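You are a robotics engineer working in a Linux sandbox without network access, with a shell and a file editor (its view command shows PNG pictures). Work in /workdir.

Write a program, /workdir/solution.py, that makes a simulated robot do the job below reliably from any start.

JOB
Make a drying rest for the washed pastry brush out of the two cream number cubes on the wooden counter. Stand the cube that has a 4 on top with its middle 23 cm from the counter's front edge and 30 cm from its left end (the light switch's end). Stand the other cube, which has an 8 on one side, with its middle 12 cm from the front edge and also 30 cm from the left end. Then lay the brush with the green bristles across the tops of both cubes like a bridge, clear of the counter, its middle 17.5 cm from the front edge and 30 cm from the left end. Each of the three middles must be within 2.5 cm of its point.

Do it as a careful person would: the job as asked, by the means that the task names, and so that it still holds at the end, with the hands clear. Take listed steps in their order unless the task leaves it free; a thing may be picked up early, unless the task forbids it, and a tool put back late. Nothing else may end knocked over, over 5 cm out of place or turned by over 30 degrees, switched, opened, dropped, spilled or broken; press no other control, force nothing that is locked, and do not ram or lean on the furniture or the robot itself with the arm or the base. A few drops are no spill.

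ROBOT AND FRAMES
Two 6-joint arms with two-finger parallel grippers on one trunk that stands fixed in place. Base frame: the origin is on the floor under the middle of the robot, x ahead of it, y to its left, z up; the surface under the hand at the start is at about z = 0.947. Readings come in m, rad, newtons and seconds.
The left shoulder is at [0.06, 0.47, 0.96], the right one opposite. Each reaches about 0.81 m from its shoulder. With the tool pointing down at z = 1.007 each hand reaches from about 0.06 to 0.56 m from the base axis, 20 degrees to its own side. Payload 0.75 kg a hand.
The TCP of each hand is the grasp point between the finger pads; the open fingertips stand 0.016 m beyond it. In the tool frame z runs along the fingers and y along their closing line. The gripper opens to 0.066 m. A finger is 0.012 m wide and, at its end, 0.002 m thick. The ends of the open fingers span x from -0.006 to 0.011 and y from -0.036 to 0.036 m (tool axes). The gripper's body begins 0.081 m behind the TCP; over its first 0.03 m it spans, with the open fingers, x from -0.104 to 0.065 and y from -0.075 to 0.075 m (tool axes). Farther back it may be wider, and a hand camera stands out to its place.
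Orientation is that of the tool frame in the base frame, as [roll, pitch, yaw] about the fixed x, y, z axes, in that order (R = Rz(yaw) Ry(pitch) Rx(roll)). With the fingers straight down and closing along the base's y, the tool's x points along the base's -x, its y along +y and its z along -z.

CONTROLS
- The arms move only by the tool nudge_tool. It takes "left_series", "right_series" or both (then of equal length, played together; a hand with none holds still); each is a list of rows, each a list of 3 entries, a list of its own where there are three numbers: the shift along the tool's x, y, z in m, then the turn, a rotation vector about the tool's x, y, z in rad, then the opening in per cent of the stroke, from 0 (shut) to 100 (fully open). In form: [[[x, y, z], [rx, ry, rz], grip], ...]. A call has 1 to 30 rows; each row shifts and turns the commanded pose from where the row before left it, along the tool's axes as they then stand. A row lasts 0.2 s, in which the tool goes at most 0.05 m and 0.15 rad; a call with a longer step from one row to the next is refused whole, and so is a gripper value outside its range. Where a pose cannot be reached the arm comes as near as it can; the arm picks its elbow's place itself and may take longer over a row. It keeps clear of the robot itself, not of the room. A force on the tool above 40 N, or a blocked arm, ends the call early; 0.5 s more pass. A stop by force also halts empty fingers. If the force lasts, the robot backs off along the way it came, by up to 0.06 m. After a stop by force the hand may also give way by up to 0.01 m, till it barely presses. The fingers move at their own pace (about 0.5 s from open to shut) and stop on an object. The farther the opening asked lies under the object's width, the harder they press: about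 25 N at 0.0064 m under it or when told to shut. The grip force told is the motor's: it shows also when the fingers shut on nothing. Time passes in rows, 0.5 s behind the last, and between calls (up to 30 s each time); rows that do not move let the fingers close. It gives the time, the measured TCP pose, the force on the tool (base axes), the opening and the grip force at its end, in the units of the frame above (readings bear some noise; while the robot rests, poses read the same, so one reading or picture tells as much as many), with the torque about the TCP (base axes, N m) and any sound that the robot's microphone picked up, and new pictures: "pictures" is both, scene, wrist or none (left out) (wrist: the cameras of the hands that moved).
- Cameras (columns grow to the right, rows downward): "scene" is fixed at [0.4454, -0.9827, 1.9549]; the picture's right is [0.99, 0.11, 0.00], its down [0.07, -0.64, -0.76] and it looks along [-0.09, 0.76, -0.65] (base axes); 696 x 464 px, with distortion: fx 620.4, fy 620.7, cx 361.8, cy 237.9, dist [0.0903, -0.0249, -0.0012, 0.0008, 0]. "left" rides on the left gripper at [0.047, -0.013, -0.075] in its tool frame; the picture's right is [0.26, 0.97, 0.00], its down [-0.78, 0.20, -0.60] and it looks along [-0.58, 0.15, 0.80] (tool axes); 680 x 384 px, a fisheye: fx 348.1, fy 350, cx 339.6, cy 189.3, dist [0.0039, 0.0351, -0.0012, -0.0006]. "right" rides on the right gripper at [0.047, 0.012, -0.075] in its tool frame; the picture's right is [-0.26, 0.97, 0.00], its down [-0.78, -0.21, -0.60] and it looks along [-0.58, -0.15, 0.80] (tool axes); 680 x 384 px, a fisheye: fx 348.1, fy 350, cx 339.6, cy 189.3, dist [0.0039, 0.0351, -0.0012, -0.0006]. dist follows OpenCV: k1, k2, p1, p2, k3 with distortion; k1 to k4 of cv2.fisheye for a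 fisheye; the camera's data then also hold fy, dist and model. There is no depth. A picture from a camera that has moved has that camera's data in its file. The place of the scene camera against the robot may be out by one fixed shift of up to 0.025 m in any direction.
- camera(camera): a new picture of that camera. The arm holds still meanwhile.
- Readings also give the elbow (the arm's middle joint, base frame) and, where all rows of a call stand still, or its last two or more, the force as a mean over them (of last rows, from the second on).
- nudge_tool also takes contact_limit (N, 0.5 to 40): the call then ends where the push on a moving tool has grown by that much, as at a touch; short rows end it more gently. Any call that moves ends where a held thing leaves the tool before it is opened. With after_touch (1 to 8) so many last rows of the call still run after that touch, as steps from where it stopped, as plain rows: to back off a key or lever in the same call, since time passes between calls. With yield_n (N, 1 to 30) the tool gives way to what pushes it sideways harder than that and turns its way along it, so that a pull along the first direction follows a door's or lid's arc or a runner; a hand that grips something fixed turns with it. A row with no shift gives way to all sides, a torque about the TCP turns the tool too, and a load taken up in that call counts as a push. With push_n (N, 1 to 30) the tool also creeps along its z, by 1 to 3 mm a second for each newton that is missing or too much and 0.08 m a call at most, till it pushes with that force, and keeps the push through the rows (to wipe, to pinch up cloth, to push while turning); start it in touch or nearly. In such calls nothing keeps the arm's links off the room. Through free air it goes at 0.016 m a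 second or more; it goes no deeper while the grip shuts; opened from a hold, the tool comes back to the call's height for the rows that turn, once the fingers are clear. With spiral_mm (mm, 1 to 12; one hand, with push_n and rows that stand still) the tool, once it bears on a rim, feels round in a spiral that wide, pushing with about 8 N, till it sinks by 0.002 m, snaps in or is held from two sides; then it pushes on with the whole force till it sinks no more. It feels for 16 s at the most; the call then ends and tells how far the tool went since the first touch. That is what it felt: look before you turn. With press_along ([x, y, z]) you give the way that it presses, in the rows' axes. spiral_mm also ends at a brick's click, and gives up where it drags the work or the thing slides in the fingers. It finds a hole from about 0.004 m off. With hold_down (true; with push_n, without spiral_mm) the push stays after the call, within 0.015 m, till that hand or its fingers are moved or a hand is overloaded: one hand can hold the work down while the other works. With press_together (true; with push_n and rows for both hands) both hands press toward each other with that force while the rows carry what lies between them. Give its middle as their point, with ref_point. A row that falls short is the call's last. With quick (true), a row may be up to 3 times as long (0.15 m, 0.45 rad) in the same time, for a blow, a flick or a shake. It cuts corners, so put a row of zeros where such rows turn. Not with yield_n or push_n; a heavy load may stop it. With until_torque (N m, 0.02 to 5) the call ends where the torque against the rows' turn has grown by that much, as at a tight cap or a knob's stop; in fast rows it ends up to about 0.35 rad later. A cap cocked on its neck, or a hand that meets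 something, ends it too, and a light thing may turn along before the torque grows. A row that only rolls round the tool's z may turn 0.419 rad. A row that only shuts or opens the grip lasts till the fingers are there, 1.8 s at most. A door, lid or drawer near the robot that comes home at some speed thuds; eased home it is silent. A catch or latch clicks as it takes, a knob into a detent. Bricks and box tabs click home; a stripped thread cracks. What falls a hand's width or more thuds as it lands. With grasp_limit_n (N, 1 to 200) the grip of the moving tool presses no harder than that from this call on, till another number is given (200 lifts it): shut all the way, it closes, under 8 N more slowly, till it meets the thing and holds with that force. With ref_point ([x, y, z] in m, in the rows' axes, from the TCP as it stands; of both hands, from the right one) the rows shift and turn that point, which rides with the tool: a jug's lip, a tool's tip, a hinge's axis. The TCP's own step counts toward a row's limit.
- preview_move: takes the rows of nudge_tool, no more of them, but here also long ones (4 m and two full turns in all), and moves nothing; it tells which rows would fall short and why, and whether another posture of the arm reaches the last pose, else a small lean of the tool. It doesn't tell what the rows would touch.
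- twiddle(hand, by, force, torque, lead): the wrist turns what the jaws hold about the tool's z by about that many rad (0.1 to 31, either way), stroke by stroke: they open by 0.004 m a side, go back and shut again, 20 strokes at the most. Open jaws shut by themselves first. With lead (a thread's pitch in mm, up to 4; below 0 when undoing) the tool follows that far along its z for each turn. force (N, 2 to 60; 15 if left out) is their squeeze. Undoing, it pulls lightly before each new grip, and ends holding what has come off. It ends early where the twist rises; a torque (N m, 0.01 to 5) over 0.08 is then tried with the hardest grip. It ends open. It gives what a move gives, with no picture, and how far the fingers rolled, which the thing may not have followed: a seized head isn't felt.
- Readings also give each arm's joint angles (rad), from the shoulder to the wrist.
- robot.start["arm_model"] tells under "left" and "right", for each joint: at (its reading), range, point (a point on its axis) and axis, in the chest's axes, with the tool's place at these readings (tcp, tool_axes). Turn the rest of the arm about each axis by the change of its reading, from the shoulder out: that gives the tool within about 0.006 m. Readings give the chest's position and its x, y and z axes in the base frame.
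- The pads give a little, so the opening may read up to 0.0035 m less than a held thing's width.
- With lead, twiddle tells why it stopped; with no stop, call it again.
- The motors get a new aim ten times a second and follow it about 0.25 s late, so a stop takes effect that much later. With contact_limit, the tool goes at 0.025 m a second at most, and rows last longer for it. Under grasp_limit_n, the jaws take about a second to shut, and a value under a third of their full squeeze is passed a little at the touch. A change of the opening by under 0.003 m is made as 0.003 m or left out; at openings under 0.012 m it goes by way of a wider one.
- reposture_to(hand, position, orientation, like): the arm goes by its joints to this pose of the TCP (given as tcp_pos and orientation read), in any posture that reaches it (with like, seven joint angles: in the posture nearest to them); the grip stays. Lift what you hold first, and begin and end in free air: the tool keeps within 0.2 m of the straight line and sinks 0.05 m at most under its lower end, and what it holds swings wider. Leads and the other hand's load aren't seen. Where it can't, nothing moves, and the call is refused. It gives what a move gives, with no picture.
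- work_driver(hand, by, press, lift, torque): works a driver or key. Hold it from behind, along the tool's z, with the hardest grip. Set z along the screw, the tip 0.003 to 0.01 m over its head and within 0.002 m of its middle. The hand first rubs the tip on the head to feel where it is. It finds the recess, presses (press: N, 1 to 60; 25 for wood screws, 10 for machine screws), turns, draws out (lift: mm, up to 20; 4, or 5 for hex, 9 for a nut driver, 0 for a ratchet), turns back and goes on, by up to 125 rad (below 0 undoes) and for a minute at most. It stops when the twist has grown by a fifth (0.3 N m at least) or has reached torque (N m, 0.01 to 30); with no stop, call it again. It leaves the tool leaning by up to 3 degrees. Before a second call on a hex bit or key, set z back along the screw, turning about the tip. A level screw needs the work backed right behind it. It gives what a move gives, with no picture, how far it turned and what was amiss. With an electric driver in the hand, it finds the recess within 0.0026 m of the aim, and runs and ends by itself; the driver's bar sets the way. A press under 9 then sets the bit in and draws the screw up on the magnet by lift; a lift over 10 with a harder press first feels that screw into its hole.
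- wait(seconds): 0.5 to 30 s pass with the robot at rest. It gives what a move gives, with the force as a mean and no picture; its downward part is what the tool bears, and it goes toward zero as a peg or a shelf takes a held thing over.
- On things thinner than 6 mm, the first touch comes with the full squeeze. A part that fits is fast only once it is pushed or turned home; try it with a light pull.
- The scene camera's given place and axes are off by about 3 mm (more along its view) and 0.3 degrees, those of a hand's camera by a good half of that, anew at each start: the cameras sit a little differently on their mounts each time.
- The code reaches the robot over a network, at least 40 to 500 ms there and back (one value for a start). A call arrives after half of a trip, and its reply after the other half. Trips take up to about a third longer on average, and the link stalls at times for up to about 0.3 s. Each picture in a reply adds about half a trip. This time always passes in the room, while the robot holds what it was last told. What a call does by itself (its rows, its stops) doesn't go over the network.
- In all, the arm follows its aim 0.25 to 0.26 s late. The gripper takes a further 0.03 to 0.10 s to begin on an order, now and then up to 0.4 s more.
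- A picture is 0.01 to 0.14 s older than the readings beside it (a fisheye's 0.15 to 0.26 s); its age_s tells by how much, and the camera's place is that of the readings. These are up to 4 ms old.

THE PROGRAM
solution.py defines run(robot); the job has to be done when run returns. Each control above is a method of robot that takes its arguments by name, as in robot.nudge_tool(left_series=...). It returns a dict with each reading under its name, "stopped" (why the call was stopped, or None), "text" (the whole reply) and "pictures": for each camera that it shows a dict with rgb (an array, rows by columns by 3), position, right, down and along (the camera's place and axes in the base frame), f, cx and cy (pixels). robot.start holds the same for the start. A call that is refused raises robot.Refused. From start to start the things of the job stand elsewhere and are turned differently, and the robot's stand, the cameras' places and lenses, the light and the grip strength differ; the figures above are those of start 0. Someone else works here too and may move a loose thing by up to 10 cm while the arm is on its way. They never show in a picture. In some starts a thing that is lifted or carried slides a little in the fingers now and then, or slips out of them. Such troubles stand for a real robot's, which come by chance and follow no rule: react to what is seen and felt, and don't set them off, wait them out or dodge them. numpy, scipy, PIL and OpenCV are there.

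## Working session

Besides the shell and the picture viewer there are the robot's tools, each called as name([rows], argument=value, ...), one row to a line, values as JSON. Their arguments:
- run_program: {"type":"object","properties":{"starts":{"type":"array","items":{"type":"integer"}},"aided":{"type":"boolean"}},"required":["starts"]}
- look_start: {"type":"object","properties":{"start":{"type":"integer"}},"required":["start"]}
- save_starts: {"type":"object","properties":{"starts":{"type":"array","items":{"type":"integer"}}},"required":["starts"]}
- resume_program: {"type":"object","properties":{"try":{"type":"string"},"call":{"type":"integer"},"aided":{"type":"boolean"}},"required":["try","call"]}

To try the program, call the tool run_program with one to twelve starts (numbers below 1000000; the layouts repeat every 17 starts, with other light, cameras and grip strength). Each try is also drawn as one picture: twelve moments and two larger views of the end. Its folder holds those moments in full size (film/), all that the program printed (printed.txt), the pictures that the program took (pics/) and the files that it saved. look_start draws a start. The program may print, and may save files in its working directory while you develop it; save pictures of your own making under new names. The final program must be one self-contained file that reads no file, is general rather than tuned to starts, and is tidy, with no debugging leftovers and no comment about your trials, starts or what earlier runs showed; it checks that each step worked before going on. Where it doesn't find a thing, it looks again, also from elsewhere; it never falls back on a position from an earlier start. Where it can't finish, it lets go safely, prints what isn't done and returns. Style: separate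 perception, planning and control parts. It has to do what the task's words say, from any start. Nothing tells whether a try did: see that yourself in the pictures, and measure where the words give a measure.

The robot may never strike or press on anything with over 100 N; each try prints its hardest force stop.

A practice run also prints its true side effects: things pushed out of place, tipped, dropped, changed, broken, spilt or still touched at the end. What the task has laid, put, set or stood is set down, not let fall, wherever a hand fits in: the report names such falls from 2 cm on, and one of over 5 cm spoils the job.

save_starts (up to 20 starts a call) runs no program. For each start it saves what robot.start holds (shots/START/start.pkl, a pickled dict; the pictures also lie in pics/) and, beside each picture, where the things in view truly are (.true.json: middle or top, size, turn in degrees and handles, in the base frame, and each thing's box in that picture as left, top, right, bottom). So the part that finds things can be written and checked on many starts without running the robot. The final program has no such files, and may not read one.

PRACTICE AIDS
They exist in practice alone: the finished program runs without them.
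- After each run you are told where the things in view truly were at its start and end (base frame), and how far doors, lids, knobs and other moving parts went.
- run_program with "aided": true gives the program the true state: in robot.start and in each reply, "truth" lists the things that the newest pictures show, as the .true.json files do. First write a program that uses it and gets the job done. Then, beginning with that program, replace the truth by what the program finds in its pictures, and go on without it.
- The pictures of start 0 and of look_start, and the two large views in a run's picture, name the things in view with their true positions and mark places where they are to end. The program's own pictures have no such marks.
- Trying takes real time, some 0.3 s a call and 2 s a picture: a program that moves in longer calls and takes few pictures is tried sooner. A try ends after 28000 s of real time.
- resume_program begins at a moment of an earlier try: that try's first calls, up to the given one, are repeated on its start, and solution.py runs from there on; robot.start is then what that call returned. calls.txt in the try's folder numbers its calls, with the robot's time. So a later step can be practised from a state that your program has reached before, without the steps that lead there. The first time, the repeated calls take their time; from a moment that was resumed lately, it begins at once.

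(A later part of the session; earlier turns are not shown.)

```bash
cd /workdir; cat src/c_counter.py src/d_survey.py
```

```text
# ======================================================================================
# Perception: the counter. Its frame stands at the front left corner, x toward the wall.
# ======================================================================================

FRONT_EDGE, LEFT_END = 0, 1     # each is also the axis of the counter's frame that crosses it
MAP_CELL = 0.005
MAP = grid(np.arange(-0.3, 0.8, MAP_CELL), np.arange(-1.15, 1.15, MAP_CELL), [COUNTER_Z])[:, :, 0]


def counter_evidence(view, anchors):
    """Per pixel: 1 on wood like that at the anchors, less than 0 elsewhere, NaN on the fingers."""
    tints = view.at(np.where(view.is_wood, view.tint, np.float32(np.nan)), anchors)
    if np.isfinite(tints).sum() < 10:
        return np.full_like(view.tint, np.nan)
    evidence = np.clip((view.tint - np.nanmedian(tints) + 0.014) / 0.007, -1, 1)
    evidence[~view.is_wood] = -0.6
    evidence[view.is_dark] = -0.2   # an arm may hide the counter
    evidence[view.fingers] = np.nan
    return evidence


def counter_anchors(things, counter):
    """Points that are likely on the counter: round the things, and within its outline so far."""
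    ring = 0.06 * np.array([(np.cos(a), np.sin(a), 0) for a in np.arange(24) * np.pi / 12])
    anchors = [ring + (*pose[:2, 3], COUNTER_Z) for pose in things]
    if counter is not None:
        inner = grid(np.arange(0.04, 0.3, 0.02), np.arange(-0.6, -0.04, 0.02), [0])
        anchors.append(transform(counter, inner).reshape(-1, 3))
    return np.vstack(anchors)


def counter_votes(views, anchors):
    """The evidence of all views on a map of what the arms reach; a steep view counts more."""
    votes = np.zeros(MAP.shape[:2])
    for view in views:
        steepness = unit(MAP - view.eye)[..., 2] ** 2
        votes += np.nan_to_num(view.at(counter_evidence(view, anchors), MAP)) * steepness
    reach = np.min([np.linalg.norm(MAP - at, axis=-1) for at in SHOULDERS.values()], axis=0)
    return np.float32(votes * (reach < 0.65))


def guess_counter(views, anchors):
    """The corner whose quadrant takes in most of what looks like counter round the anchors."""
    centre = anchors.mean(axis=0)
    votes = counter_votes(views, anchors) * (np.linalg.norm(MAP - centre, axis=-1) < 0.6)
    best_score, best_pose = -np.inf, None
    for yaw in np.radians(np.arange(-66, 67, 2)):
        frame = flat_pose(0, 0, COUNTER_Z, yaw)
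        lefts = to_local(frame, centre)[1] + np.arange(-0.6, 0.6, MAP_CELL)
        cells = transform(frame, grid(np.arange(1.0, 0.1, -MAP_CELL), lefts, [0])[:, :, 0])
        total = np.nan_to_num(View.sample(votes, (cells - MAP[0, 0])[..., 1::-1] / MAP_CELL))
        total = total.cumsum(axis=0).cumsum(axis=1)
        if total.max() > best_score:
            best_score = total.max()
            best_pose = flat_pose(*cells.reshape(-1, 3)[total.argmax()], yaw)
    return best_pose


@dataclass
class Border:
    """A stretch of the front edge or the left end: lines of sight in the camera's frame."""
    axis: int
    view: View
    rays: np.ndarray

    @property
    def noise(self):
        distance = np.median(np.linalg.norm(self.rays, axis=1))
        return (0.0015 + 1.5 * distance / self.view.lens["f"]) * np.sqrt(len(self.rays) / 3)

    def errors(self, counter, camera_pose):
        eye, rays = camera_pose[:3, 3], self.rays @ camera_pose[:3, :3].T
        return to_local(counter, eye + rays * (COUNTER_Z - eye[2]) / rays[:, 2:])[:, self.axis]


def trace_border(view, evidence, corner, axis):
    """The longest straight run of places where the counter's wood ends near this edge."""
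    inward, along = (corner[:3, 0], -corner[:3, 1])[::1 if axis == FRONT_EDGE else -1]
    stations = np.arange(0.015, 0.6 if axis == FRONT_EDGE else 0.42, 0.008)
    offsets = np.arange(0.05, -0.05, -0.001)
    points = corner[:3, 3] + grid(stations, offsets) @ np.array([along, inward])
    profile = view.at(evidence, points)
    cuts = np.nan_to_num(profile - 0.3).cumsum(axis=1).argmax(axis=1).clip(9, len(offsets) - 11)
    rows = np.arange(len(cuts))
    inside = profile[rows[:, None], cuts[:, None] - np.arange(2, 10)].mean(axis=1)
    outside = profile[rows[:, None], cuts[:, None] + np.arange(3, 11)].mean(axis=1)
    pairs = np.array([points[rows, cuts - 6], points[rows, cuts + 7]])
    tint, light = view.at(view.tint, pairs), np.log(view.at(view.light, pairs) + 4)
    sharp = (tint[0] - tint[1] > 0.01) | (np.abs(light[0] - light[1]) > 0.15)
    good = sharp & (inside > 0.7) & (outside < (-0.1 if axis == FRONT_EDGE else -0.35))
    lines = offsets[cuts] - np.linspace(-0.2, 0.2, 41)[:, None] * stations
    agree = (np.abs(lines[:, :, None] - lines[:, None, :]) < 0.003) & good
    straight = agree.reshape(-1, len(stations))[agree.sum(axis=2).argmax()]
    if straight.sum() < (8 if view.tool is not None else 16):
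        return None
    return Border(axis, view, to_local(view.pose, points[rows, cuts][straight]))


def find_borders(views, anchors, counter):
    """The counter's edges where seen from above its top, so that no side face misleads.

    The scene camera would only repeat itself, so just its longest stretch of each edge is kept.
    """
    borders = []
    for view in views:
        evidence = counter_evidence(view, anchors)
        over_top = to_local(counter, view.eye)[:2] * (1, -1) > -0.02
        borders += [trace_border(view, evidence, counter, axis)
                    for axis in np.flatnonzero(over_top)]
    borders = sorted(filter(None, borders), key=lambda border: len(border.rays))
    by_scene = {border.axis: border for border in borders if border.view.tool is None}
    return [border for border in borders if border.view.tool is not None] + list(by_scene.values())


# ======================================================================================
# Perception: where the cameras, the hands and the counter truly are
# ======================================================================================

class Survey:
    """A Kalman filter over the steady errors of scene camera and arms, and the counter's corner.

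    The scene camera has a shift and a turn. An arm has a shift and a turn that swing with it round
    its shoulder, and a turn fixed in the tool. Each picture adds a small error of its own.
    """
    PARTS = {"scene": slice(0, 6), "left": slice(6, 15), "right": slice(15, 24)}
    CORNER = slice(24, 27)
    SPREAD = np.r_[np.repeat([0.014, 0.006], 3), np.tile(np.repeat([0.005, 0.04, 0.04], 3), 2),
                   0.2, 0.3, 0.3]
    PICTURE_SPREAD = {"scene": np.repeat([0.0015, 0.001], 3), "left": np.repeat([0.0025, 0.01], 3),
                      "right": np.repeat([0.0025, 0.01], 3)}

    def __init__(self):
        self.state = np.zeros(len(self.SPREAD))
        self.information = np.diag(self.SPREAD ** -2.0)
        self.newest = {camera: np.zeros(6) for camera in self.PARTS}

    @property
    def counter(self):
        return self._counter(self.state)

    @counter.setter
    def counter(self, pose):
        self.state[self.CORNER] = *pose[:2, 3], yaw_of(pose)

    def _counter(self, state):
        x, y, yaw = state[self.CORNER]
        return flat_pose(x, y, COUNTER_Z, yaw)

    def _tool(self, side, read, state, own):
        shift, arm_turn, tool_turn = state[self.PARTS[side]].reshape(3, 3)
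        swing = rotation_of(bearing(side, read[:3, 3]) * UP)
        return displaced(read, swing @ shift + own[:3],
                         swing @ arm_turn + read[:3, :3] @ tool_turn + own[3:])

    def _camera(self, view, state, own):
        if view.tool is None:
            return displaced(view.read_pose, *(state[self.PARTS["scene"]] + own).reshape(2, 3))
        return self._tool(view.camera, view.tool, state, own) @ view.mount

    def camera_pose(self, view):
        return self._camera(view, self.state, self.newest[view.camera])

    def true_tool(self, side, read):
        return self._tool(side, read, self.state, self.newest[side])

    def read_tool(self, side, true):
        """What the arm has to read for its tool to be truly there."""
        read = true
        for _ in range(3):
            read = read @ np.linalg.inv(self.true_tool(side, read)) @ true
        return read

    def update(self, views, sightings, borders):
        """Learn from the things and edges that these pictures show. Gives the things' poses."""
        size, names = len(self.state), list(sightings)
        guesses = [sightings[name][0].resting_pose for name in names]

        def unpack(values):
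            state, own, moves = np.split(values, [size, size + 6 * len(views)])
            own = dict(zip(views, own.reshape(-1, 6)))
            poses = {name: displaced(guess, (*move[:2], 0), move[2] * UP)
                     for name, guess, move in zip(names, guesses, moves.reshape(-1, 3))}
            return state, own, poses

        def residuals(values):
            state, own, poses = unpack(values)
            cameras = {view: self._camera(view, state, own[view]) for view in views}
            return ([s.edges.errors(s.view, poses[name], cameras[s.view]) / s.noise
                     for name in names for s in sightings[name]]
                    + [b.errors(self._counter(state), cameras[b.view]) / b.noise
                       for b in borders])

        spread = np.concatenate([self.PICTURE_SPREAD[view.camera] for view in views]
                                + [np.tile([0.1, 0.1, 1.0], len(names))])
        prior = block_diag(self.information, np.diag(spread ** -2.0))
        start = np.r_[self.state, np.zeros(len(spread))]
        values, normal = start.copy(), prior
        for step in range(5 if names or borders else 0):
            parts = residuals(values)
            errors = np.concatenate(parts)
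            weights = np.concatenate([np.full(len(part), 1 / (1 + (step > 0) * part @ part / 9))
                                      for part in parts])
            slopes = np.array([np.concatenate(residuals(values + nudge)) - errors
                               for nudge in 1e-6 * np.eye(len(values))]) / 1e-6
            normal = prior + slopes * weights @ slopes.T
            gradient = slopes @ (weights * errors) + prior @ (values - start)
            values -= np.linalg.solve(normal, gradient)
        self.state, own, poses = unpack(values)
        self.information = np.linalg.inv(np.linalg.inv(normal)[:size, :size])
        self.newest.update({view.camera: error for view, error in own.items()})
        return poses
```

```bash
cd /workdir; cat src/e_world.py src/f_plan.py
```

```text
# ======================================================================================
# Perception: what is known of the things
# ======================================================================================

def kind_of(name):
    return "cube" if name in CUBES else "brush"


def bridges(brush, cubes, overhang=0.0):
    """Whether the brush, seen from above, runs over both cubes with its middle between them."""
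    local = to_local(brush, [cube[:3, 3] for cube in cubes])
    return (len(cubes) == 2 and local[0, 0] * local[1, 0] < 0
            and (np.abs(local[:, :2]) < (BRUSH_HALF[0] + 0.01, CUBE_SIZE / 2 + overhang)).all())


def could_bear(cubes, brush):
    """Whether the brush could lie level on top of the cubes, or balanced on one of them."""
    return bridges(brush, cubes, 0.014) or any(flat_distance(brush, cube) < 0.035 for cube in cubes)


class World:
    """The last known poses of the things, and which of them have to be seen anew."""

    def __init__(self):
        self.survey = Survey()
        self.things = {}
        self.unsure = set(GOALS)
        self.seen_by = {}
        self.counter_is_measured = False
        self.four_is_on_top = False
        self.lifted = set()     # taken up and not properly set down since
        self.hemmed = None      # the thing that others have been moved aside for
        self.failed_holds = Counter()

    @property
    def counter(self):
        return self.survey.counter

    @property
    def cubes(self):
        return [self.things[name] for name in CUBES if name in self.things]

    @property
    def brush_is_up(self):
        return "brush" in self.things and self.things["brush"][2, 3] > COUNTER_Z + CUBE_SIZE / 2

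    @property
    def brush_is_on_edge(self):
        return "brush" in self.things and self.things["brush"][2, 2] < 0.5

    def observe(self, views, held=None):
        sightings = {}
        for view in views:
            view.pose = self.survey.camera_pose(view)
            if self.brush_is_up and held != "brush":
                view.ignore_brush(self.things["brush"])
            found = self._name_cubes(find_cubes(view, self.cubes))
            found["brush"] = self._see_brush(view) if held != "brush" else None
            for name, sighting in found.items():
                if sighting and name != held and self._is_plausible(sighting):
                    sightings.setdefault(name, []).append(sighting)
        sightings = {name: self._agreeing(found) for name, found in sightings.items()}
        self.things.update(self.survey.update(views, sightings, []))
        self.seen_by = {name: {s.view.camera for s in found} for name, found in sightings.items()}
        self.unsure -= set(sightings)
        self.four_is_on_top |= any(sighting.fourness > 0 for sighting in sightings.get("four", []))

    def disturb(self, name):
        """A thing that has been touched has to be seen anew."""
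        self.unsure.add(name)
        self.four_is_on_top &= name != "four"

    def outline_counter(self, views, is_first):
        """Place the counter roughly by all these views. Gives the stretches of edge they show."""
        for view in views:
            view.pose = self.survey.camera_pose(view)
        anchors = counter_anchors(self.things.values(), None if is_first else self.counter)
        self.survey.counter = guess_counter(views, anchors)
        return find_borders(views, anchors, self.counter)

    def measure_counter(self, borders):
        self.survey.update(list(dict.fromkeys(border.view for border in borders)), {}, borders)
        self.counter_is_measured = True

    def _name_cubes(self, cubes):
        """Tell the cubes apart by the digit on top and by where each was last."""
        def doubt(name, cube):
            known = self.things.get(name)
            distance = 0.1 if known is None else min(flat_distance(known, cube.pose), 0.16)
            fourness = np.clip(cube.fourness / 0.2, -1, 1)
            return distance / 0.1 + (-fourness if name == "four" else fourness)

        named = {}
        for name, cube in sorted(itertools.product(CUBES, cubes), key=lambda pair: doubt(*pair)):
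            if name not in named and all(cube is not other for other in named.values()):
                if doubt(name, cube) < (1.7 if named else 0.9):
                    named[name] = cube
        return named

    def _see_brush(self, view):
        """From afar the ways of resting look alike, so the cubes and the last look have a say."""
        def merit(brush):
            is_as_before = expected is not None and abs(
                brush.resting_pose[2, 3] - expected[2, 3]) < 0.004
            return len(brush.edges.points) * 1.25 ** (int(is_as_before) + int(brush is on_cubes))

        expected, on_cubes = self.things.get("brush"), None
        found = [find_brush(view, "lying", expected)]
        if "brush" in self.lifted:
            found.append(find_brush(view, "on edge", expected))
        if expected is not None and any(flat_distance(expected, c) < 0.15 for c in self.cubes):
            on_cubes = find_brush(view, "on cubes", expected)
            if on_cubes and could_bear(self.cubes, on_cubes.resting_pose):
                found.append(on_cubes)
        return max(filter(None, found), key=merit, default=None)

    def _is_plausible(self, sighting):
        """Far and grazing views from a hand mislead, and nothing stands off the counter."""
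        place, view = sighting.pose[:3, 3], sighting.view
        steepness = (view.eye[2] - place[2]) / sighting.range
        if view.tool is not None and (sighting.range > 0.48
                                      or steepness < (0.35 if sighting.kind == "brush" else 0.1)):
            return False
        depth, left, _ = to_local(self.counter, place)
        return not self.counter_is_measured or (-0.01 < depth < FREE_DEPTH + 0.03 and left < 0.01)

    @staticmethod
    def _agreeing(sightings):
        """The closest sighting first, then those that do not contradict it."""
        closest = min(sightings, key=lambda sighting: sighting.range)
        others = [s.turned_like(closest) for s in sightings if s is not closest]
        return [closest] + [s for s in others if s.rest == closest.rest
                            and flat_distance(s.resting_pose, closest.resting_pose) < 0.07
                            and abs(wrap(yaw_of(s.pose) - yaw_of(closest.pose))) < 0.35]


# ======================================================================================
# Planning: stances of a hand. A stance is x, y, z of the TCP, heading, and tilt outward.
# ======================================================================================

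UPPER_ARM, FOREARM, WRIST_TO_TCP = 0.306, 0.300, 0.200
LONGEST_REACH = 0.592
CARRY_CLEARANCE = 0.03
HOVER = 0.08
EASY_TILT = 0.6         # beyond this the hand's camera looks over the thing rather than at it


@dataclass(frozen=True)
class Grasp:
    """How a kind of thing is taken."""
    opening: float
    widths: tuple       # what the opening reads with the thing in it
    symmetry: float     # turns of the hand by this angle give the same grasp
    tilts: tuple
    stand_off: float    # how far back the hand hovers to have the whole thing in view


GRASPS = {
    "cube": Grasp(FULL_OPENING, (0.043, 0.055), np.pi / 2, (0, 0.25, 0.45, 0.6, 0.75, 0.92), 0.03),
    "brush": Grasp(0.052, (0.009, 0.028), np.pi, (0, 0.2, 0.4, 0.6, 0.75), 0.07),
}


def stance_pose(stance):
    heading, tilt = stance[3:]
    rotation = rotation_of(heading * UP) @ rotation_of((0, -tilt, 0)) @ np.diag([-1.0, 1.0, -1.0])
    return make_pose(rotation, stance[:3])


def unwound(side, stance):
    """The stance with its heading counted the way that the wrist can roll."""
    outward = bearing(side, stance)
    return np.r_[stance[:3], outward + wrap(stance[3] - outward), stance[4]]


def stance_of(side, pose):
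    heading = np.arctan2(-pose[0, 1], pose[1, 1])
    forward = pose[0, 2] * np.cos(heading) + pose[1, 2] * np.sin(heading)
    return unwound(side, np.r_[pose[:3, 3], heading, np.arctan2(forward, -pose[2, 2])])


def raised(stance, height, back=0.0):
    return stance + (-back * np.cos(stance[3]), -back * np.sin(stance[3]), height, 0, 0)


def grasp_stance(name, pose, heading, tilt):
    """A cube is held just above its middle, the brush with the fingertips at its underside."""
    tips = FINGERTIP * np.cos(tilt) + 0.008 * np.sin(tilt)
    above_middle = 0.010 if name in CUBES else tips - BRUSH_HALF[2]
    return np.r_[pose[:3, 3] + above_middle * UP, heading, tilt]


def hover_stance(name, grasp):
    height = HOVER + (0.0 if name in CUBES else 0.015)
    steep = max(grasp[4] - EASY_TILT, 0.0)
    back = GRASPS[kind_of(name)].stand_off + height * np.tan(grasp[4]) + 0.06 * steep
    return raised(grasp, height, back) - (0, 0, 0, 0, steep)


def park_stance(side):
    return np.r_[SHOULDERS[side] + (0.24, 0.0, 0.19), 0.0, 0.0]


def wrist_offset(side, pose):
    return pose[:3, 3] - WRIST_TO_TCP * pose[:3, 2] - SHOULDERS[side]


def spare_reach(side, stance):
    """How much farther the arm could stretch; negative where a joint forbids the stance."""
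    pose = stance_pose(stance)
    wrist = wrist_offset(side, pose)
    distance, radius = np.linalg.norm(wrist), np.hypot(*wrist[:2])
    roll = abs(wrap(stance[3] - bearing(side, stance)))
    if distance > LONGEST_REACH or radius < 0.13 or roll > 2.6:
        return -1.0
    slope = np.arcsin(wrist[2] / distance) - np.arccos(
        (distance ** 2 + FOREARM ** 2 - UPPER_ARM ** 2) / (2 * distance * FOREARM))
    forearm = np.r_[wrist[:2] / radius * np.cos(slope), np.sin(slope)]
    return LONGEST_REACH - distance if 0.3 < np.arccos(forearm @ pose[:3, 2]) < 2.1 else -1.0


def within_reach(side, pose):
    wrist = wrist_offset(side, pose)
    return displaced(pose, -unit(wrist) * max(0.0, np.linalg.norm(wrist) - LONGEST_REACH))


def line_of(start, end, step):
    """Stances from start to end that set off and arrive gently."""
    change = end - start
    count = max(np.linalg.norm(change[:3]) / step, np.linalg.norm(change[3:]) / (3.5 * step))
    shares = np.linspace(0, 1, int(count) + 2)[1:, None]
    return start + change * (1 - np.cos(np.pi * shares)) / 2


# ======================================================================================
# Planning: keeping clear
# ======================================================================================

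def box_points(low, high, step):
    axes = [np.linspace(a, b, int((b - a) / step) + 2) for a, b in zip(low, high)]
    return grid(*axes).reshape(-1, 3)


def hand_points(opening):
    """Points on the fingers and on the gripper's body, in the tool frame."""
    parts = [box_points((-0.104, -0.075, -0.111), (0.065, 0.075, -0.081), 0.022)]
    for side in (-1, 1):
        sections = finger_corners(side, opening)
        parts += [np.linspace(a, b, 7).reshape(-1, 3) for a, b in zip(sections, sections[1:])]
    return np.vstack(parts)


HAND_POINTS = {kind: hand_points(grasp.opening) for kind, grasp in GRASPS.items()}
THING_POINTS = {kind: box_points(-half, half, 0.015) for kind, half in HALF_SIZES.items()}


def obstacles(world, but):
    """The things but those named, and what stands along the wall, as boxes: pose and half sizes."""
    boxes = [(pose, HALF_SIZES[kind_of(name)])
             for name, pose in world.things.items() if name not in but]
    return boxes + [(world.counter @ flat_pose(FREE_DEPTH + 0.5, 0, 0, 0), np.array([0.5, 3, 1]))]


def clearance(points, boxes):
    return min(np.linalg.norm(np.maximum(np.abs(to_local(pose, points)) - half, 0), axis=1).min()
               for pose, half in boxes)


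def neighbour(world, name, pose, room):
    """Another thing that is closer than room to this thing at this pose, if there is one."""
    points = transform(pose, THING_POINTS[kind_of(name)])
    gaps = {other: clearance(points, [(place, HALF_SIZES[kind_of(other)])])
            for other, place in world.things.items() if other != name}
    return min(gaps, key=gaps.get) if gaps and min(gaps.values()) < room else None


def carry_path(world, name, in_hand, start, end):
    """Stances from over start to over end: low, but clear of everything on the way."""
    def room(stance):
        return clearance(transform(stance_pose(stance), points), boxes)

    kind, boxes = kind_of(name), obstacles(world, [name])[:-1]
    points = np.vstack([HAND_POINTS[kind], transform(in_hand, THING_POINTS[kind])])
    lowest = min(start[2], end[2]) + CARRY_CLEARANCE
    path = np.vstack([start, line_of(start, end, 0.016)])
    path[:, 2] = lowest
    path[[0, -1], 2] = start[2] + CARRY_CLEARANCE, end[2] + CARRY_CLEARANCE
    # Close neighbours at either end are no reason to climb, as long as the way leads off them.
    needs = np.min([room(at) - 0.002 + 0.5 * np.linalg.norm(path[:, :2] - at[:2], axis=1)
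                    for at in path[[0, -1]]], axis=0).clip(0.002, CARRY_CLEARANCE - 0.005)
    for stance, need in zip(path, needs):
        while stance[2] < lowest + CUBE_SIZE + 0.01 and room(stance) < need:
            stance[2] += 0.005
    apart = np.linalg.norm(path[:, None, :2] - path[:, :2], axis=2)
    path[:, 2] = (path[:, 2] - 0.8 * np.maximum(apart - 0.02, 0)).max(axis=1)
    return path


# ======================================================================================
# Planning: the next move
# ======================================================================================

@dataclass
class Move:
    """One thing taken by one arm and set down elsewhere."""
    name: str
    side: str
    tilt: float
    heading: float
    end_heading: float
    end_pose: np.ndarray
    cost: float
    to_goal: bool = False
    frees: str = None   # the thing that this move makes room for


def holds(world, name, pose, ignoring=()):
    """The best way for each arm and tilt to hold the thing at this pose: cost and heading."""
    below = CUBES if pose[2, 3] > COUNTER_Z + CUBE_SIZE else ()
    kind, boxes, best = kind_of(name), obstacles(world, [name, *ignoring, *below]), {}
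    grasp = GRASPS[kind]
    for side, tilt in itertools.product(SIDES, grasp.tilts):
        outward = bearing(side, pose[:3, 3])
        for turn in wrap(yaw_of(pose) - outward + np.arange(0, 6.2, grasp.symmetry)):
            stance = grasp_stance(name, pose, outward + turn, tilt)
            if abs(turn) > 1.9 or spare_reach(side, stance) < 0:
                continue
            hover = hover_stance(name, stance)
            spare = min(spare_reach(side, s) for s in (stance, hover, raised(stance, 0.045)))
            if spare < 0:
                continue
            room = min(clearance(transform(stance_pose(s), HAND_POINTS[kind]), boxes)
                       for s in np.linspace(stance, hover, 4))
            cost = 0.6 * tilt ** 2 + 0.3 * turn ** 2 + (0.02 / (spare + 0.012)) ** 2
            cost += (0.008 / (room + 1e-4)) ** 2 + 3 * max(tilt - EASY_TILT, 0)
            cost += 0.4 * world.failed_holds[name, side, tilt]
            if room > 0.004 and cost < best.get((side, tilt), (np.inf,))[0]:
                best[side, tilt] = (cost, outward + turn)
    return best


def best_move(name, start_holds, end_holds, end_pose, extra_cost=0.0):
    return cheapest(Move(name, *key, heading, end_holds[key][1], end_pose,
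                         cost + end_holds[key][0] + extra_cost)
                    for key, (cost, heading) in start_holds.items() if key in end_holds)


def cheapest(moves):
    return min(filter(None, moves), key=lambda move: move.cost, default=None)


def goal_pose(world, name):
    depth, from_left = GOALS[name]
    height = CUBE_SIZE / 2 if name in CUBES else CUBE_SIZE + BRUSH_HALF[2]
    return world.counter @ flat_pose(depth, -from_left, height, 0)


def miss(world, name):
    return flat_distance(world.things[name], goal_pose(world, name))


def goal_options(world, name):
    """Poses that fulfil the thing's goal, each with a cost for standing askew."""
    goal = goal_pose(world, name)
    if name in CUBES:
        return [(displaced(goal, turn=turn * UP), 0.8 * abs(turn))
                for turn in np.radians([0, -30, 30])]
    back, front = (world.things[cube][:3, 3] if is_done(world, cube, TOLERANCE)
                   else goal_pose(world, cube)[:3, 3] for cube in CUBES)
    middle = (goal[:2, 3] + (back[:2] + front[:2]) / 2) / 2
    return [(flat_pose(*middle, goal[2, 3], np.arctan2(*(back - front)[1::-1])), 0.0)]


def free_poses(world, name):
    """Poses on the bare front part of the counter, away from the goals and the other things."""
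    kind = kind_of(name)
    depths = (0.11, 0.17, 0.23) if name in CUBES else (0.14, 0.19)
    turns = (0, 45) if name in CUBES else (0, -30, 30, -55, 55)
    goals = [(goal_pose(world, cube), HALF_SIZES["cube"]) for cube in CUBES]
    for depth, from_left, turn in itertools.product(depths, np.arange(0.1, 1.1, 0.04), turns):
        pose = world.counter @ flat_pose(depth, -from_left, HALF_SIZES[kind][2], np.radians(turn))
        points = transform(pose, THING_POINTS[kind])
        if clearance(points, goals) > 0.07 and not neighbour(world, name, pose, 0.025):
            yield pose


def plan_move(world, name, straight_to_goal, away_from=None):
    """The move to the goal, or else to a free place from which some arm can go on to the goal."""
    start = holds(world, name, world.things[name])
    ends = [(holds(world, name, pose), pose, cost) for pose, cost in goal_options(world, name)]
    direct = cheapest(best_move(name, start, *end) for end in ends) if straight_to_goal else None
    if direct:
        direct.to_goal = True
        if direct.cost < 3.0:
            return direct
    moves = [direct]
    for pose in free_poses(world, name) if start else []:
        there = holds(world, name, pose)
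        onward = cheapest(best_move(name, there, *end) for end in ends)
        detour = 1.5 + flat_distance(pose, world.things[name]) + flat_distance(pose, ends[0][1])
        if neighbour(world, name, pose, 0.05):
            detour += 1.0
        if away_from:
            detour += 20 * max(0.2 - flat_distance(pose, world.things[away_from]), 0)
        if onward or not straight_to_goal:
            remaining = onward.cost if onward else 5.0
            moves.append(best_move(name, start, there, pose, detour + remaining))
    return cheapest(moves)


def is_done(world, name, allowance):
    if name == "brush" and not (world.brush_is_up and bridges(world.things[name], world.cubes)):
        return False
    return miss(world, name) < allowance


def in_the_way(world, name):
    """The thing that has to make room before this one can go to its goal, if any."""
    if name not in CUBES:
        return None
    if world.brush_is_up:
        return "brush"
    blocker = neighbour(world, name, goal_pose(world, name), 0.04)
    return None if blocker in CUBES and is_done(world, blocker, TOLERANCE) else blocker


def hemming(world, name):
    """The thing to move aside so that a hand can get at this one. Steps are undone last first."""
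    pose, others = world.things[name], [other for other in reversed(GOALS) if other != name]
    for removed in (others[:1], others[1:], others):
        if len(holds(world, name, pose, ignoring=removed)) > len(holds(world, name, pose)):
            is_later_done = name != "eight" and is_done(world, "eight", TOLERANCE)
            return "eight" if removed == ["four"] and is_later_done else removed[0]
    return None


def plan_step(world, name):
    """The next move toward this thing's goal: its own, or that of a thing that hinders it."""
    blocker = in_the_way(world, name) if world.hemmed in (None, name) else world.hemmed
    mover = blocker or name
    move = plan_move(world, mover, straight_to_goal=blocker is None)
    other = None if move or world.brush_is_up else hemming(world, mover)
    aside = other and plan_move(world, other, straight_to_goal=False, away_from=mover)
    return replace(aside, frees=mover) if aside else move


def place_is_ready(world, move):
    if move.name == "brush" and move.to_goal:
        return bridges(move.end_pose, world.cubes)
    return not neighbour(world, move.name, move.end_pose, 0.008)


def holding_stance(move, in_hand):
    """Where the hand is when the thing in it stands at the move's end."""
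    stance = np.r_[move.end_pose[:3, 3], move.end_heading, move.tilt]
    stance[:3] -= stance_pose(stance)[:3, :3] @ in_hand[:3, 3]
    return unwound(move.side, stance)


def toppling_sweep(world, stance):
    """Where the open fingers go to push over a brush that stands on edge: to the roomier side."""
    def room(end):
        points = transform(stance_pose(end), HAND_POINTS["brush"])
        return clearance(points, obstacles(world, ["brush"]))

    sideways = np.r_[0.04 * stance_pose(stance)[:3, 1], 0, 0]
    return max(stance + sideways, stance - sideways, key=room)


def border_vantage(world, turn):
    """Stances of the left hand: along the front edge toward the end, over the end, and back."""
    vantages = [(0.05, 0.24, 0.16, 1.5), (0.15, 0.05, 0.14, 0.0),
                (0.025, 0.17, 0.15, -1.55), (0.13, 0.16, 0.16, 0.8)]
    depth, from_left, height, heading = vantages[turn % len(vantages)]
    place = transform(world.counter, (depth, -from_left, height))
    return np.r_[place, yaw_of(world.counter) + heading, 0]


def search_vantages(world):
    """Sides and stances to look from, the nearest to where a missing thing was last seen first."""
    def vantage(side, heading):
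        place = SHOULDERS[side] + (0.34 * np.cos(heading), 0.34 * np.sin(heading), 0.17)
        return side, np.r_[place, heading, 0.0]

    vantages = [vantage("left", heading) for heading in (-0.9, -0.4, 0.2, 0.8, -1.25)]
    vantages += [vantage("right", heading) for heading in (1.0, 0.5)]
    last_seen = [world.things[name][:2, 3] for name in sorted(world.unsure) if name in world.things]
    if last_seen:
        vantages.sort(key=lambda v: np.linalg.norm(raised(v[1], 0, -0.15)[:2] - last_seen[0]))
    return vantages
```

```bash
cd /workdir; cat src/g_control.py src/z_debug.py; cat dev/build.sh
```

```text
# ======================================================================================
# Control: one arm
# ======================================================================================

SLOW_STEP = 0.005       # per row, where the hand might meet something
SURELY_BORNE = 24       # newtons upward: more than the joints' friction feigns
LEEWAY = 0.015          # how far from the expected height a touch may come


class Mishap(Exception):
    """A move did not go as planned; the hand withdraws and looks again."""


class Stopped(Mishap):
    """The robot ended a move early."""


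class GiveUp(Exception):
    """The job cannot be finished."""


def tool_reading(reply, side):
    rotation = Rotation.from_euler("xyz", reply[f"{side}_orientation"]).as_matrix()
    return make_pose(rotation, reply[f"{side}_tcp_pos"])


def rows_through(poses, grip):
    rows = []
    for before, after in zip(poses, poses[1:]):
        step = np.linalg.inv(before) @ after
        shift, turn = step[:3, 3], vector_of(step[:3, :3])
        count = int(max(np.linalg.norm(shift) / 0.045, np.linalg.norm(turn) / 0.14)) + 1
        shift, turn = shift / count, turn / count
        rows += [[(shift @ rotation_of(turn * k)).tolist(), turn.tolist(), grip]
                 for k in range(count)]
    return rows


class Arm:
    """Moves are steps from the pose read, so repeating one makes up for sag and friction."""

    def __init__(self, job, side):
        self.job, self.side, self.survey = job, side, job.world.survey
        self.opening = FULL_OPENING
        self.held = None

    def reading(self, name):
        return self.job.reply[f"{self.side}_{name}"]

    @property
    def pose(self):
        return self.survey.true_tool(self.side, tool_reading(self.job.reply, self.side))

    @property
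    def stance(self):
        return stance_of(self.side, self.pose)

    def has(self, name):
        least, most = GRASPS[kind_of(name)].widths
        return least < self.reading("grip_width") < most

    def _send(self, poses):
        start = tool_reading(self.job.reply, self.side)
        rows = rows_through([start] + poses, 100 * self.opening / FULL_OPENING)
        for first in range(0, len(rows), 30):
            series = {f"{self.side}_series": rows[first:first + 30]}
            self.job.reply = self.job.robot.nudge_tool(**series)
            if self.held and not self.has(self.held):
                raise Mishap(f"{LABELS[self.held]} left the fingers")
            if self.job.reply["stopped"]:
                raise Stopped(f"the {self.side} arm was stopped")

    def follow(self, stances, resume=True):
        """The joints' friction alone can stop a move, so one in free air is taken up once more."""
        poses = [within_reach(self.side, self.survey.read_tool(self.side, stance_pose(stance)))
                 for stance in stances]
        try:
            self._send(poses)
        except Stopped:
            if not resume:
                raise
            apart = np.linalg.norm((stances - self.stance) * (1, 1, 1, 0.1, 0.1), axis=1)
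            self._send(poses[apart.argmin():])

    def move_to(self, stance, step=0.025):
        self.follow(line_of(self.stance, unwound(self.side, stance), step), resume=step > SLOW_STEP)

    def is_at(self, stance, across, upward=0.006, turn=0.03):
        error = np.abs(unwound(self.side, stance) - self.stance)
        return np.hypot(*error[:2]) < across and error[2] < upward and error[3:].max() < turn

    def settle_at(self, stance, across=0.004):
        """Correct the stance until it is right, or as right as the joints' friction lets it be."""
        for _ in range(4):
            if self.is_at(stance, across) or self.reading("contact_force")[2] > SURELY_BORNE:
                return
            self.move_to(stance, step=SLOW_STEP)

    def shift(self, vector):
        self._send([displaced(tool_reading(self.job.reply, self.side), vector)])

    def set_opening(self, opening):
        self.opening = opening
        self.shift(np.zeros(3))

    def let_go(self, opening):
        self.held = None
        self.set_opening(opening)

    def touch_down(self, highest, lowest):
        """Sink in small steps between these heights. Tells whether something bore the hand."""
        step, free_force, lag = 0.003, None, 0.0
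        if self.pose[2, 3] > highest + step:
            self.move_to(raised(self.stance, highest - self.pose[2, 3]), step=SLOW_STEP)
        for _ in range(int((highest - lowest) / step) + 10):
            before = self.pose[2, 3]
            try:
                self.shift(-UP * step)
            except Stopped:
                return True
            sunk, force = before - self.pose[2, 3], self.reading("contact_force")[2]
            if sunk > 0.7 * step:
                free_force, lag = force, 0.0
            else:
                lag += step - sunk
            has_grown = free_force is not None and force - free_force > 4
            if lag > step and (has_grown or force > SURELY_BORNE):
                self.shift(UP * min(lag, 2 * step))
                return True
            if self.pose[2, 3] < lowest:
                break
        return False

    def rise(self):
        """Straight up to where the hand passes over everything on the counter."""
        for _ in range(3):
            missing = COUNTER_Z + CUBE_SIZE + 0.06 - self.pose[2, 3]
            if missing > 0.012:
                back = missing * np.tan(self.stance[4])
                self.move_to(raised(self.stance, missing, back), step=0.015)

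    def travel_to(self, stance):
        self.rise()
        self.move_to(stance)


# ======================================================================================
# Control: the job
# ======================================================================================

class Job:
    MOST_MOVES = 30

    def __init__(self, robot):
        self.robot, self.reply = robot, robot.start
        self.world = World()
        self.arms = {side: Arm(self, side) for side in SIDES}
        self.placings = dict.fromkeys(GOALS, 0)

    def carry_out(self):
        pictures = self.robot.start["pictures"]
        first_views = [self._view(camera, picture) for camera, picture in pictures.items()]
        self.world.observe(first_views)
        for _ in range(self.MOST_MOVES):
            move = None
            try:
                if not self.world.counter_is_measured:
                    self.survey_counter(first_views)
                self.search()
                name = self.next_thing() or self.final_check()
                if name is None:
                    return
                move = plan_step(self.world, name)
                if move is None:
                    raise GiveUp(f"no arm can bring {LABELS[name]} to its place")
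                self.transfer(move)
            except Mishap as mishap:
                print(f"Looking again: {mishap}.")
                if move:
                    self.world.failed_holds[move.name, move.side, move.tilt] += 1
                self.withdraw()
        raise GiveUp("too many attempts")

    def next_thing(self):
        """The first thing not yet set down in its place. A place is bettered only so often."""
        def allowance(name):
            settled = self.placings[name] >= 3 or (name in CUBES and self.placings["brush"])
            return 0.021 if settled else 0.012 + 0.002 * self.placings[name]

        left_over = [name for name in GOALS
                     if name in self.world.lifted or not is_done(self.world, name, allowance(name))]
        return left_over[0] if left_over else None

    def final_check(self):
        """Look once more with the hands away. The brush may hide the cubes that bear it."""
        self.world.unsure.add("brush")
        self.look("left")
        self.park()
        self.look("left")
        self.search()
        self.park()
        return self.next_thing()

    # ---- looking ----

    def _view(self, camera, picture):
        if camera == "scene":
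            return View(picture, camera)
        opening = self.arms[camera].reading("grip_width")
        return View(picture, camera, tool_reading(self.reply, camera), opening)

    def look(self, side):
        self.reply = self.robot.wait(seconds=0.5)
        views = [self._view(camera, self.robot.camera(camera=camera)["pictures"][camera])
                 for camera in ("scene", side)]
        self.world.observe(views, held=self.arms[side].held)
        return views

    def survey_counter(self, views):
        """Look at the counter's corner from several sides until each edge has shown twice."""
        world = self.world
        if not world.things:
            self.search()
            views = views + self.look("left")
        self.park(but="left")
        for turn in range(9):
            borders = world.outline_counter(views, is_first=turn == 0)
            fewest = min(sum(b.axis == axis for b in borders) for axis in (FRONT_EDGE, LEFT_END))
            if turn >= 3 and fewest >= (2 if turn < 5 else 1):
                world.measure_counter(borders)
                return
            vantage = border_vantage(world, turn)
            if spare_reach("left", vantage) >= 0:
                self.arms["left"].travel_to(vantage)
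                views = views + self.look("left")
        raise GiveUp("the counter's front left corner was not found")

    def search(self):
        """Look from one place after another until no thing is in doubt."""
        for side, vantage in search_vantages(self.world) * 2:
            if not self.world.unsure:
                return
            self.park(but=side)
            self.arms[side].travel_to(vantage)
            self.look(side)
        if self.world.unsure:
            missing = " and ".join(LABELS[name] for name in sorted(self.world.unsure))
            raise GiveUp(f"{missing} not found")

    # ---- moving ----

    def park(self, but=None):
        for side, arm in self.arms.items():
            if side != but and np.linalg.norm(arm.stance[:3] - park_stance(side)[:3]) > 0.08:
                arm.travel_to(park_stance(side))

    def transfer(self, move):
        self.park(but=move.side)
        grasp = self.reach_for(move)
        if grasp is None:
            return
        if move.name == "brush" and self.world.brush_is_on_edge:
            self.lay_flat(move.side)
            return
        origin = self.world.things[move.name]
        back = replace(move, end_pose=origin, end_heading=grasp[3], to_goal=False)
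        in_hand = self.take(move, grasp)
        self.carry(back, move, in_hand)
        self.look(move.side)
        if not place_is_ready(self.world, move):
            self.carry(move, back, in_hand)
            move = back
        self.set_down(move, in_hand)

    def aim(self, move, planned, cameras):
        """Look, and give the grasp for the thing as it now lies; None if things have been moved.

        If cameras are named, one of them has to show the thing.
        """
        self.look(move.side)
        pose = self.world.things[move.name]
        turn = wrap(yaw_of(pose) - planned[3], GRASPS[kind_of(move.name)].symmetry)
        grasp = grasp_stance(move.name, pose, planned[3] + turn, move.tilt)
        if np.linalg.norm(grasp[:3] - planned[:3]) > 0.03 or abs(turn) > 0.3:
            return None
        if cameras and not cameras & self.world.seen_by.get(move.name, set()):
            self.world.unsure.add(move.name)
            raise Mishap(f"{LABELS[move.name]} is not seen where it was")
        return grasp if place_is_ready(self.world, move) else None

    def reach_for(self, move):
        """Bring the open fingers round the thing, aiming anew at each stage."""
        name, arm = move.name, self.arms[move.side]
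        grasp = grasp_stance(name, self.world.things[name], move.heading, move.tilt)
        arm.opening = GRASPS[kind_of(name)].opening
        arm.travel_to(hover_stance(name, grasp))
        grasp = self.aim(move, grasp, {"scene", move.side})
        if grasp is None:
            return None
        stand_off = (hover_stance(name, grasp) - grasp) * (0.6 if name in CUBES else 0.42)
        arm.move_to(grasp + stand_off, step=0.015)
        for _ in range(3):
            arm.settle_at(grasp + stand_off)
            grasp = self.aim(move, grasp, {move.side})
            if grasp is None:
                return None
            if arm.is_at(grasp + stand_off, across=0.007, upward=LEEWAY, turn=0.06):
                break
        arm.settle_at(grasp + stand_off, across=0.003)
        if name in CUBES:
            arm.move_to(grasp, step=SLOW_STEP)
            arm.settle_at(grasp, across=0.006)
        else:
            arm.move_to(raised(grasp, LEEWAY), step=SLOW_STEP)
            arm.touch_down(grasp[2] + LEEWAY, grasp[2] - LEEWAY / (1 + self.world.brush_is_up))
        return self.aim(move, grasp, set())

    def lay_flat(self, side):
        """With the fingertips on the counter round the upright handle, push it over by its top."""
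        arm = self.arms[side]
        start = raised(arm.stance, 0.013)
        arm.move_to(start, step=SLOW_STEP)
        arm.settle_at(start)
        arm.move_to(toppling_sweep(self.world, start), step=SLOW_STEP)
        arm.move_to(hover_stance("brush", arm.stance), step=0.015)
        self.world.disturb("brush")
        self.look(side)

    def take(self, move, grasp):
        """Shut the fingers. Gives the thing's pose in the tool frame."""
        name, arm = move.name, self.arms[move.side]
        in_hand = np.linalg.inv(stance_pose(grasp)) @ self.world.things[name]
        in_hand[:3, 3] = to_local(arm.pose, self.world.things[name][:3, 3]) * (1, 0, 1)
        self.world.disturb(name)
        if np.linalg.norm(arm.stance[:3] - grasp[:3]) > 0.018:
            raise Mishap(f"the fingers did not get round {LABELS[name]}")
        arm.set_opening(0.0)
        if not arm.has(name):
            raise Mishap(f"the fingers missed {LABELS[name]}")
        arm.held = name
        self.world.lifted.add(name)
        return in_hand

    def carry(self, origin, move, in_hand):
        """From the end of one move to just over the end of another."""
        arm = self.arms[move.side]
        path = carry_path(self.world, move.name, in_hand,
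                          holding_stance(origin, in_hand), holding_stance(move, in_hand))
        try:
            arm.move_to(path[0], step=0.012)
            arm.settle_at(path[0], across=0.01)
            arm.follow(path[1:])
            arm.settle_at(path[-1], across=0.003)
        finally:
            carried = arm.pose @ in_hand
            self.world.things[move.name] = flat_pose(*carried[:2, 3], move.end_pose[2, 3],
                                                     yaw_of(carried))

    def set_down(self, move, in_hand):
        name, arm = move.name, self.arms[move.side]
        end = holding_stance(move, in_hand)
        arm.settle_at(np.r_[end[:2], arm.stance[2], end[3:]], across=0.003)
        if not arm.touch_down(end[2] + LEEWAY, end[2] - LEEWAY):
            raise Mishap(f"nothing was felt under {LABELS[name]}")
        arm.let_go(GRASPS[kind_of(name)].opening)
        self.world.lifted.discard(name)
        self.world.hemmed = move.frees
        self.placings[name] += move.to_goal
        arm.move_to(hover_stance(name, arm.stance), step=0.015)
        self.look(move.side)

    def withdraw(self):
        """Set down what is still held, lift the hands clear and look."""
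        for side, arm in self.arms.items():
            if arm.held and arm.has(arm.held):
                with suppress(Mishap):
                    arm.touch_down(arm.pose[2, 3], COUNTER_Z)
            if arm.held or arm.pose[2, 3] < COUNTER_Z + 0.13:
                with suppress(Mishap):
                    arm.let_go(FULL_OPENING)
                with suppress(Mishap):
                    arm.move_to(raised(arm.stance, LEEWAY), step=0.015)
                    arm.move_to(hover_stance("brush", arm.stance), step=0.015)
                self.look(side)

    def unfinished(self):
        world = self.world
        is_known = world.counter_is_measured and len(world.things) == len(GOALS)
        faults = [f"{LABELS[name]} is not known to be in its place" for name in GOALS
                  if not is_known or name in world.unsure or not is_done(world, name, TOLERANCE)]
        return faults if world.four_is_on_top else faults + ["no cube is seen with its 4 on top"]


def run(robot):
    job = Job(robot)
    try:
        job.carry_out()
    except Exception as reason:     # whatever ended the work, the hands have to let go safely
        print(f"Stopping: {reason}.")
        with suppress(Mishap, robot.Refused):
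            job.withdraw()
    for fault in job.unfinished():
        print(f"Not done: {fault}.")




# ---------------- development only ----------------
import pickle, time, traceback
_LOG = open("log.txt", "w")
_REC = []
def _log(*a): print(*a, file=_LOG, flush=True)
_TRUE = {"four": "left date cube", "eight": "right date cube", "brush": "pastry brush"}
_truth = {}
class _Spy:
    def __init__(s, r): s.r = r; s.start = r.start; s.Refused = r.Refused; s._note(r.start); _REC.append(("start", {}, r.start))
    def _note(s, rep):
        for t in rep.get("truth") or []: _truth[t["name"]] = t
    def __getattr__(s, n):
        def call(**kw):
            rep = getattr(s.r, n)(**kw); _REC.append((n, kw, rep)); s._note(rep)
            if n == "nudge_tool":
                side = "left" if "left_series" in kw else "right"; rows = kw[side + "_series"]
                st = stance_of(side, tool_reading(rep, side))
                _log("    #%d t%.0f %s n%d d%.0f read %s h%.0f t%.0f F%s w%.1f %s" % (len(_REC) - 1, rep["clock"], side[0], len(rows), 1e3 * sum(np.linalg.norm(r[0]) for r in rows),
                     (st[:3] * 1e3).round(1), *np.degrees(st[3:]), rep[side + "_contact_force"], rep[side + "_grip_width"] * 1e3, (rep["stopped"] or "")[:90]),
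                     *[l[:120] for l in rep["text"].split("\n") if not l.startswith(("left", "right", "chest", "clock", "truth", "stopped"))][:2])
            return rep
        return call
_observe = World.observe
import copy
_SNAP = []
def _obs(self, views, *a, **k):
    _SNAP.append(dict(k=len(_REC) - 1, survey=copy.deepcopy(self.survey.__dict__), things=dict(self.things), held=k.get("held"), measured=self.counter_is_measured))
    _observe(self, views, *a, **k)
    o = []
    for n, cams in self.seen_by.items():
        p = self.things[n]; l = to_local(self.counter, p[:3, 3]); t = _truth.get(_TRUE[n])
        e = " e%s" % ((p[:3, 3] - t["centre"]) * 1e3).round().astype(int) if t else ""
        o.append("%s:%s (%.0f,%.0f)%s" % (n[0], "".join(sorted(c[0] for c in cams)), l[0] * 1e3, -l[1] * 1e3, e))
    c = self.counter
    _log("  LOOK #%d" % (len(_REC) - 1), " ".join(o), "| corner %.0f %.0f %.1f" % (c[0, 3] * 1e3, c[1, 3] * 1e3, np.degrees(yaw_of(c))), sorted(self.unsure))
World.observe = _obs
def _wrap(cls, name):
    f = getattr(cls, name)
    def g(self, *a, **k):
        m = a[0] if a and isinstance(a[0], Move) else None
        _log(name.upper(), "%s %s t%.0f h%.0f>%.0f goal=%s end %s" % (m.name, m.side, *np.degrees([m.tilt, m.heading, m.end_heading]), m.to_goal, m.end_pose[:3, 3].round(3)) if name == "transfer" else (a if name == "touch_down" else ""))
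        try: return f(self, *a, **k)
        except (Mishap, GiveUp) as e: _log("!! mishap in", name, e); raise
        except Exception: _log("!! CRASH", traceback.format_exc()); raise
    setattr(cls, name, g)
for _n in ("carry_out", "transfer", "take", "carry", "set_down", "withdraw", "final_check"): _wrap(Job, _n)
_wrap(Arm, "touch_down")
_run = run
def run(robot):
    spy = _Spy(robot)
    try: _run(spy)
    except Exception: _log(traceback.format_exc()); print(traceback.format_exc()[-600:])
    pickle.dump(_REC, open("rec.pkl", "wb")); pickle.dump(_SNAP, open("snap.pkl", "wb"))
#!/bin/bash
cd /workdir
case "$1" in final) cat src/[a-y]_*.py;; drop) cat src/[a-z]_*.py src/zz_drop.py;; *) cat src/[a-z]_*.py;; esac > solution.py
python -c "import ast;ast.parse(open('/workdir/solution.py').read())"
```

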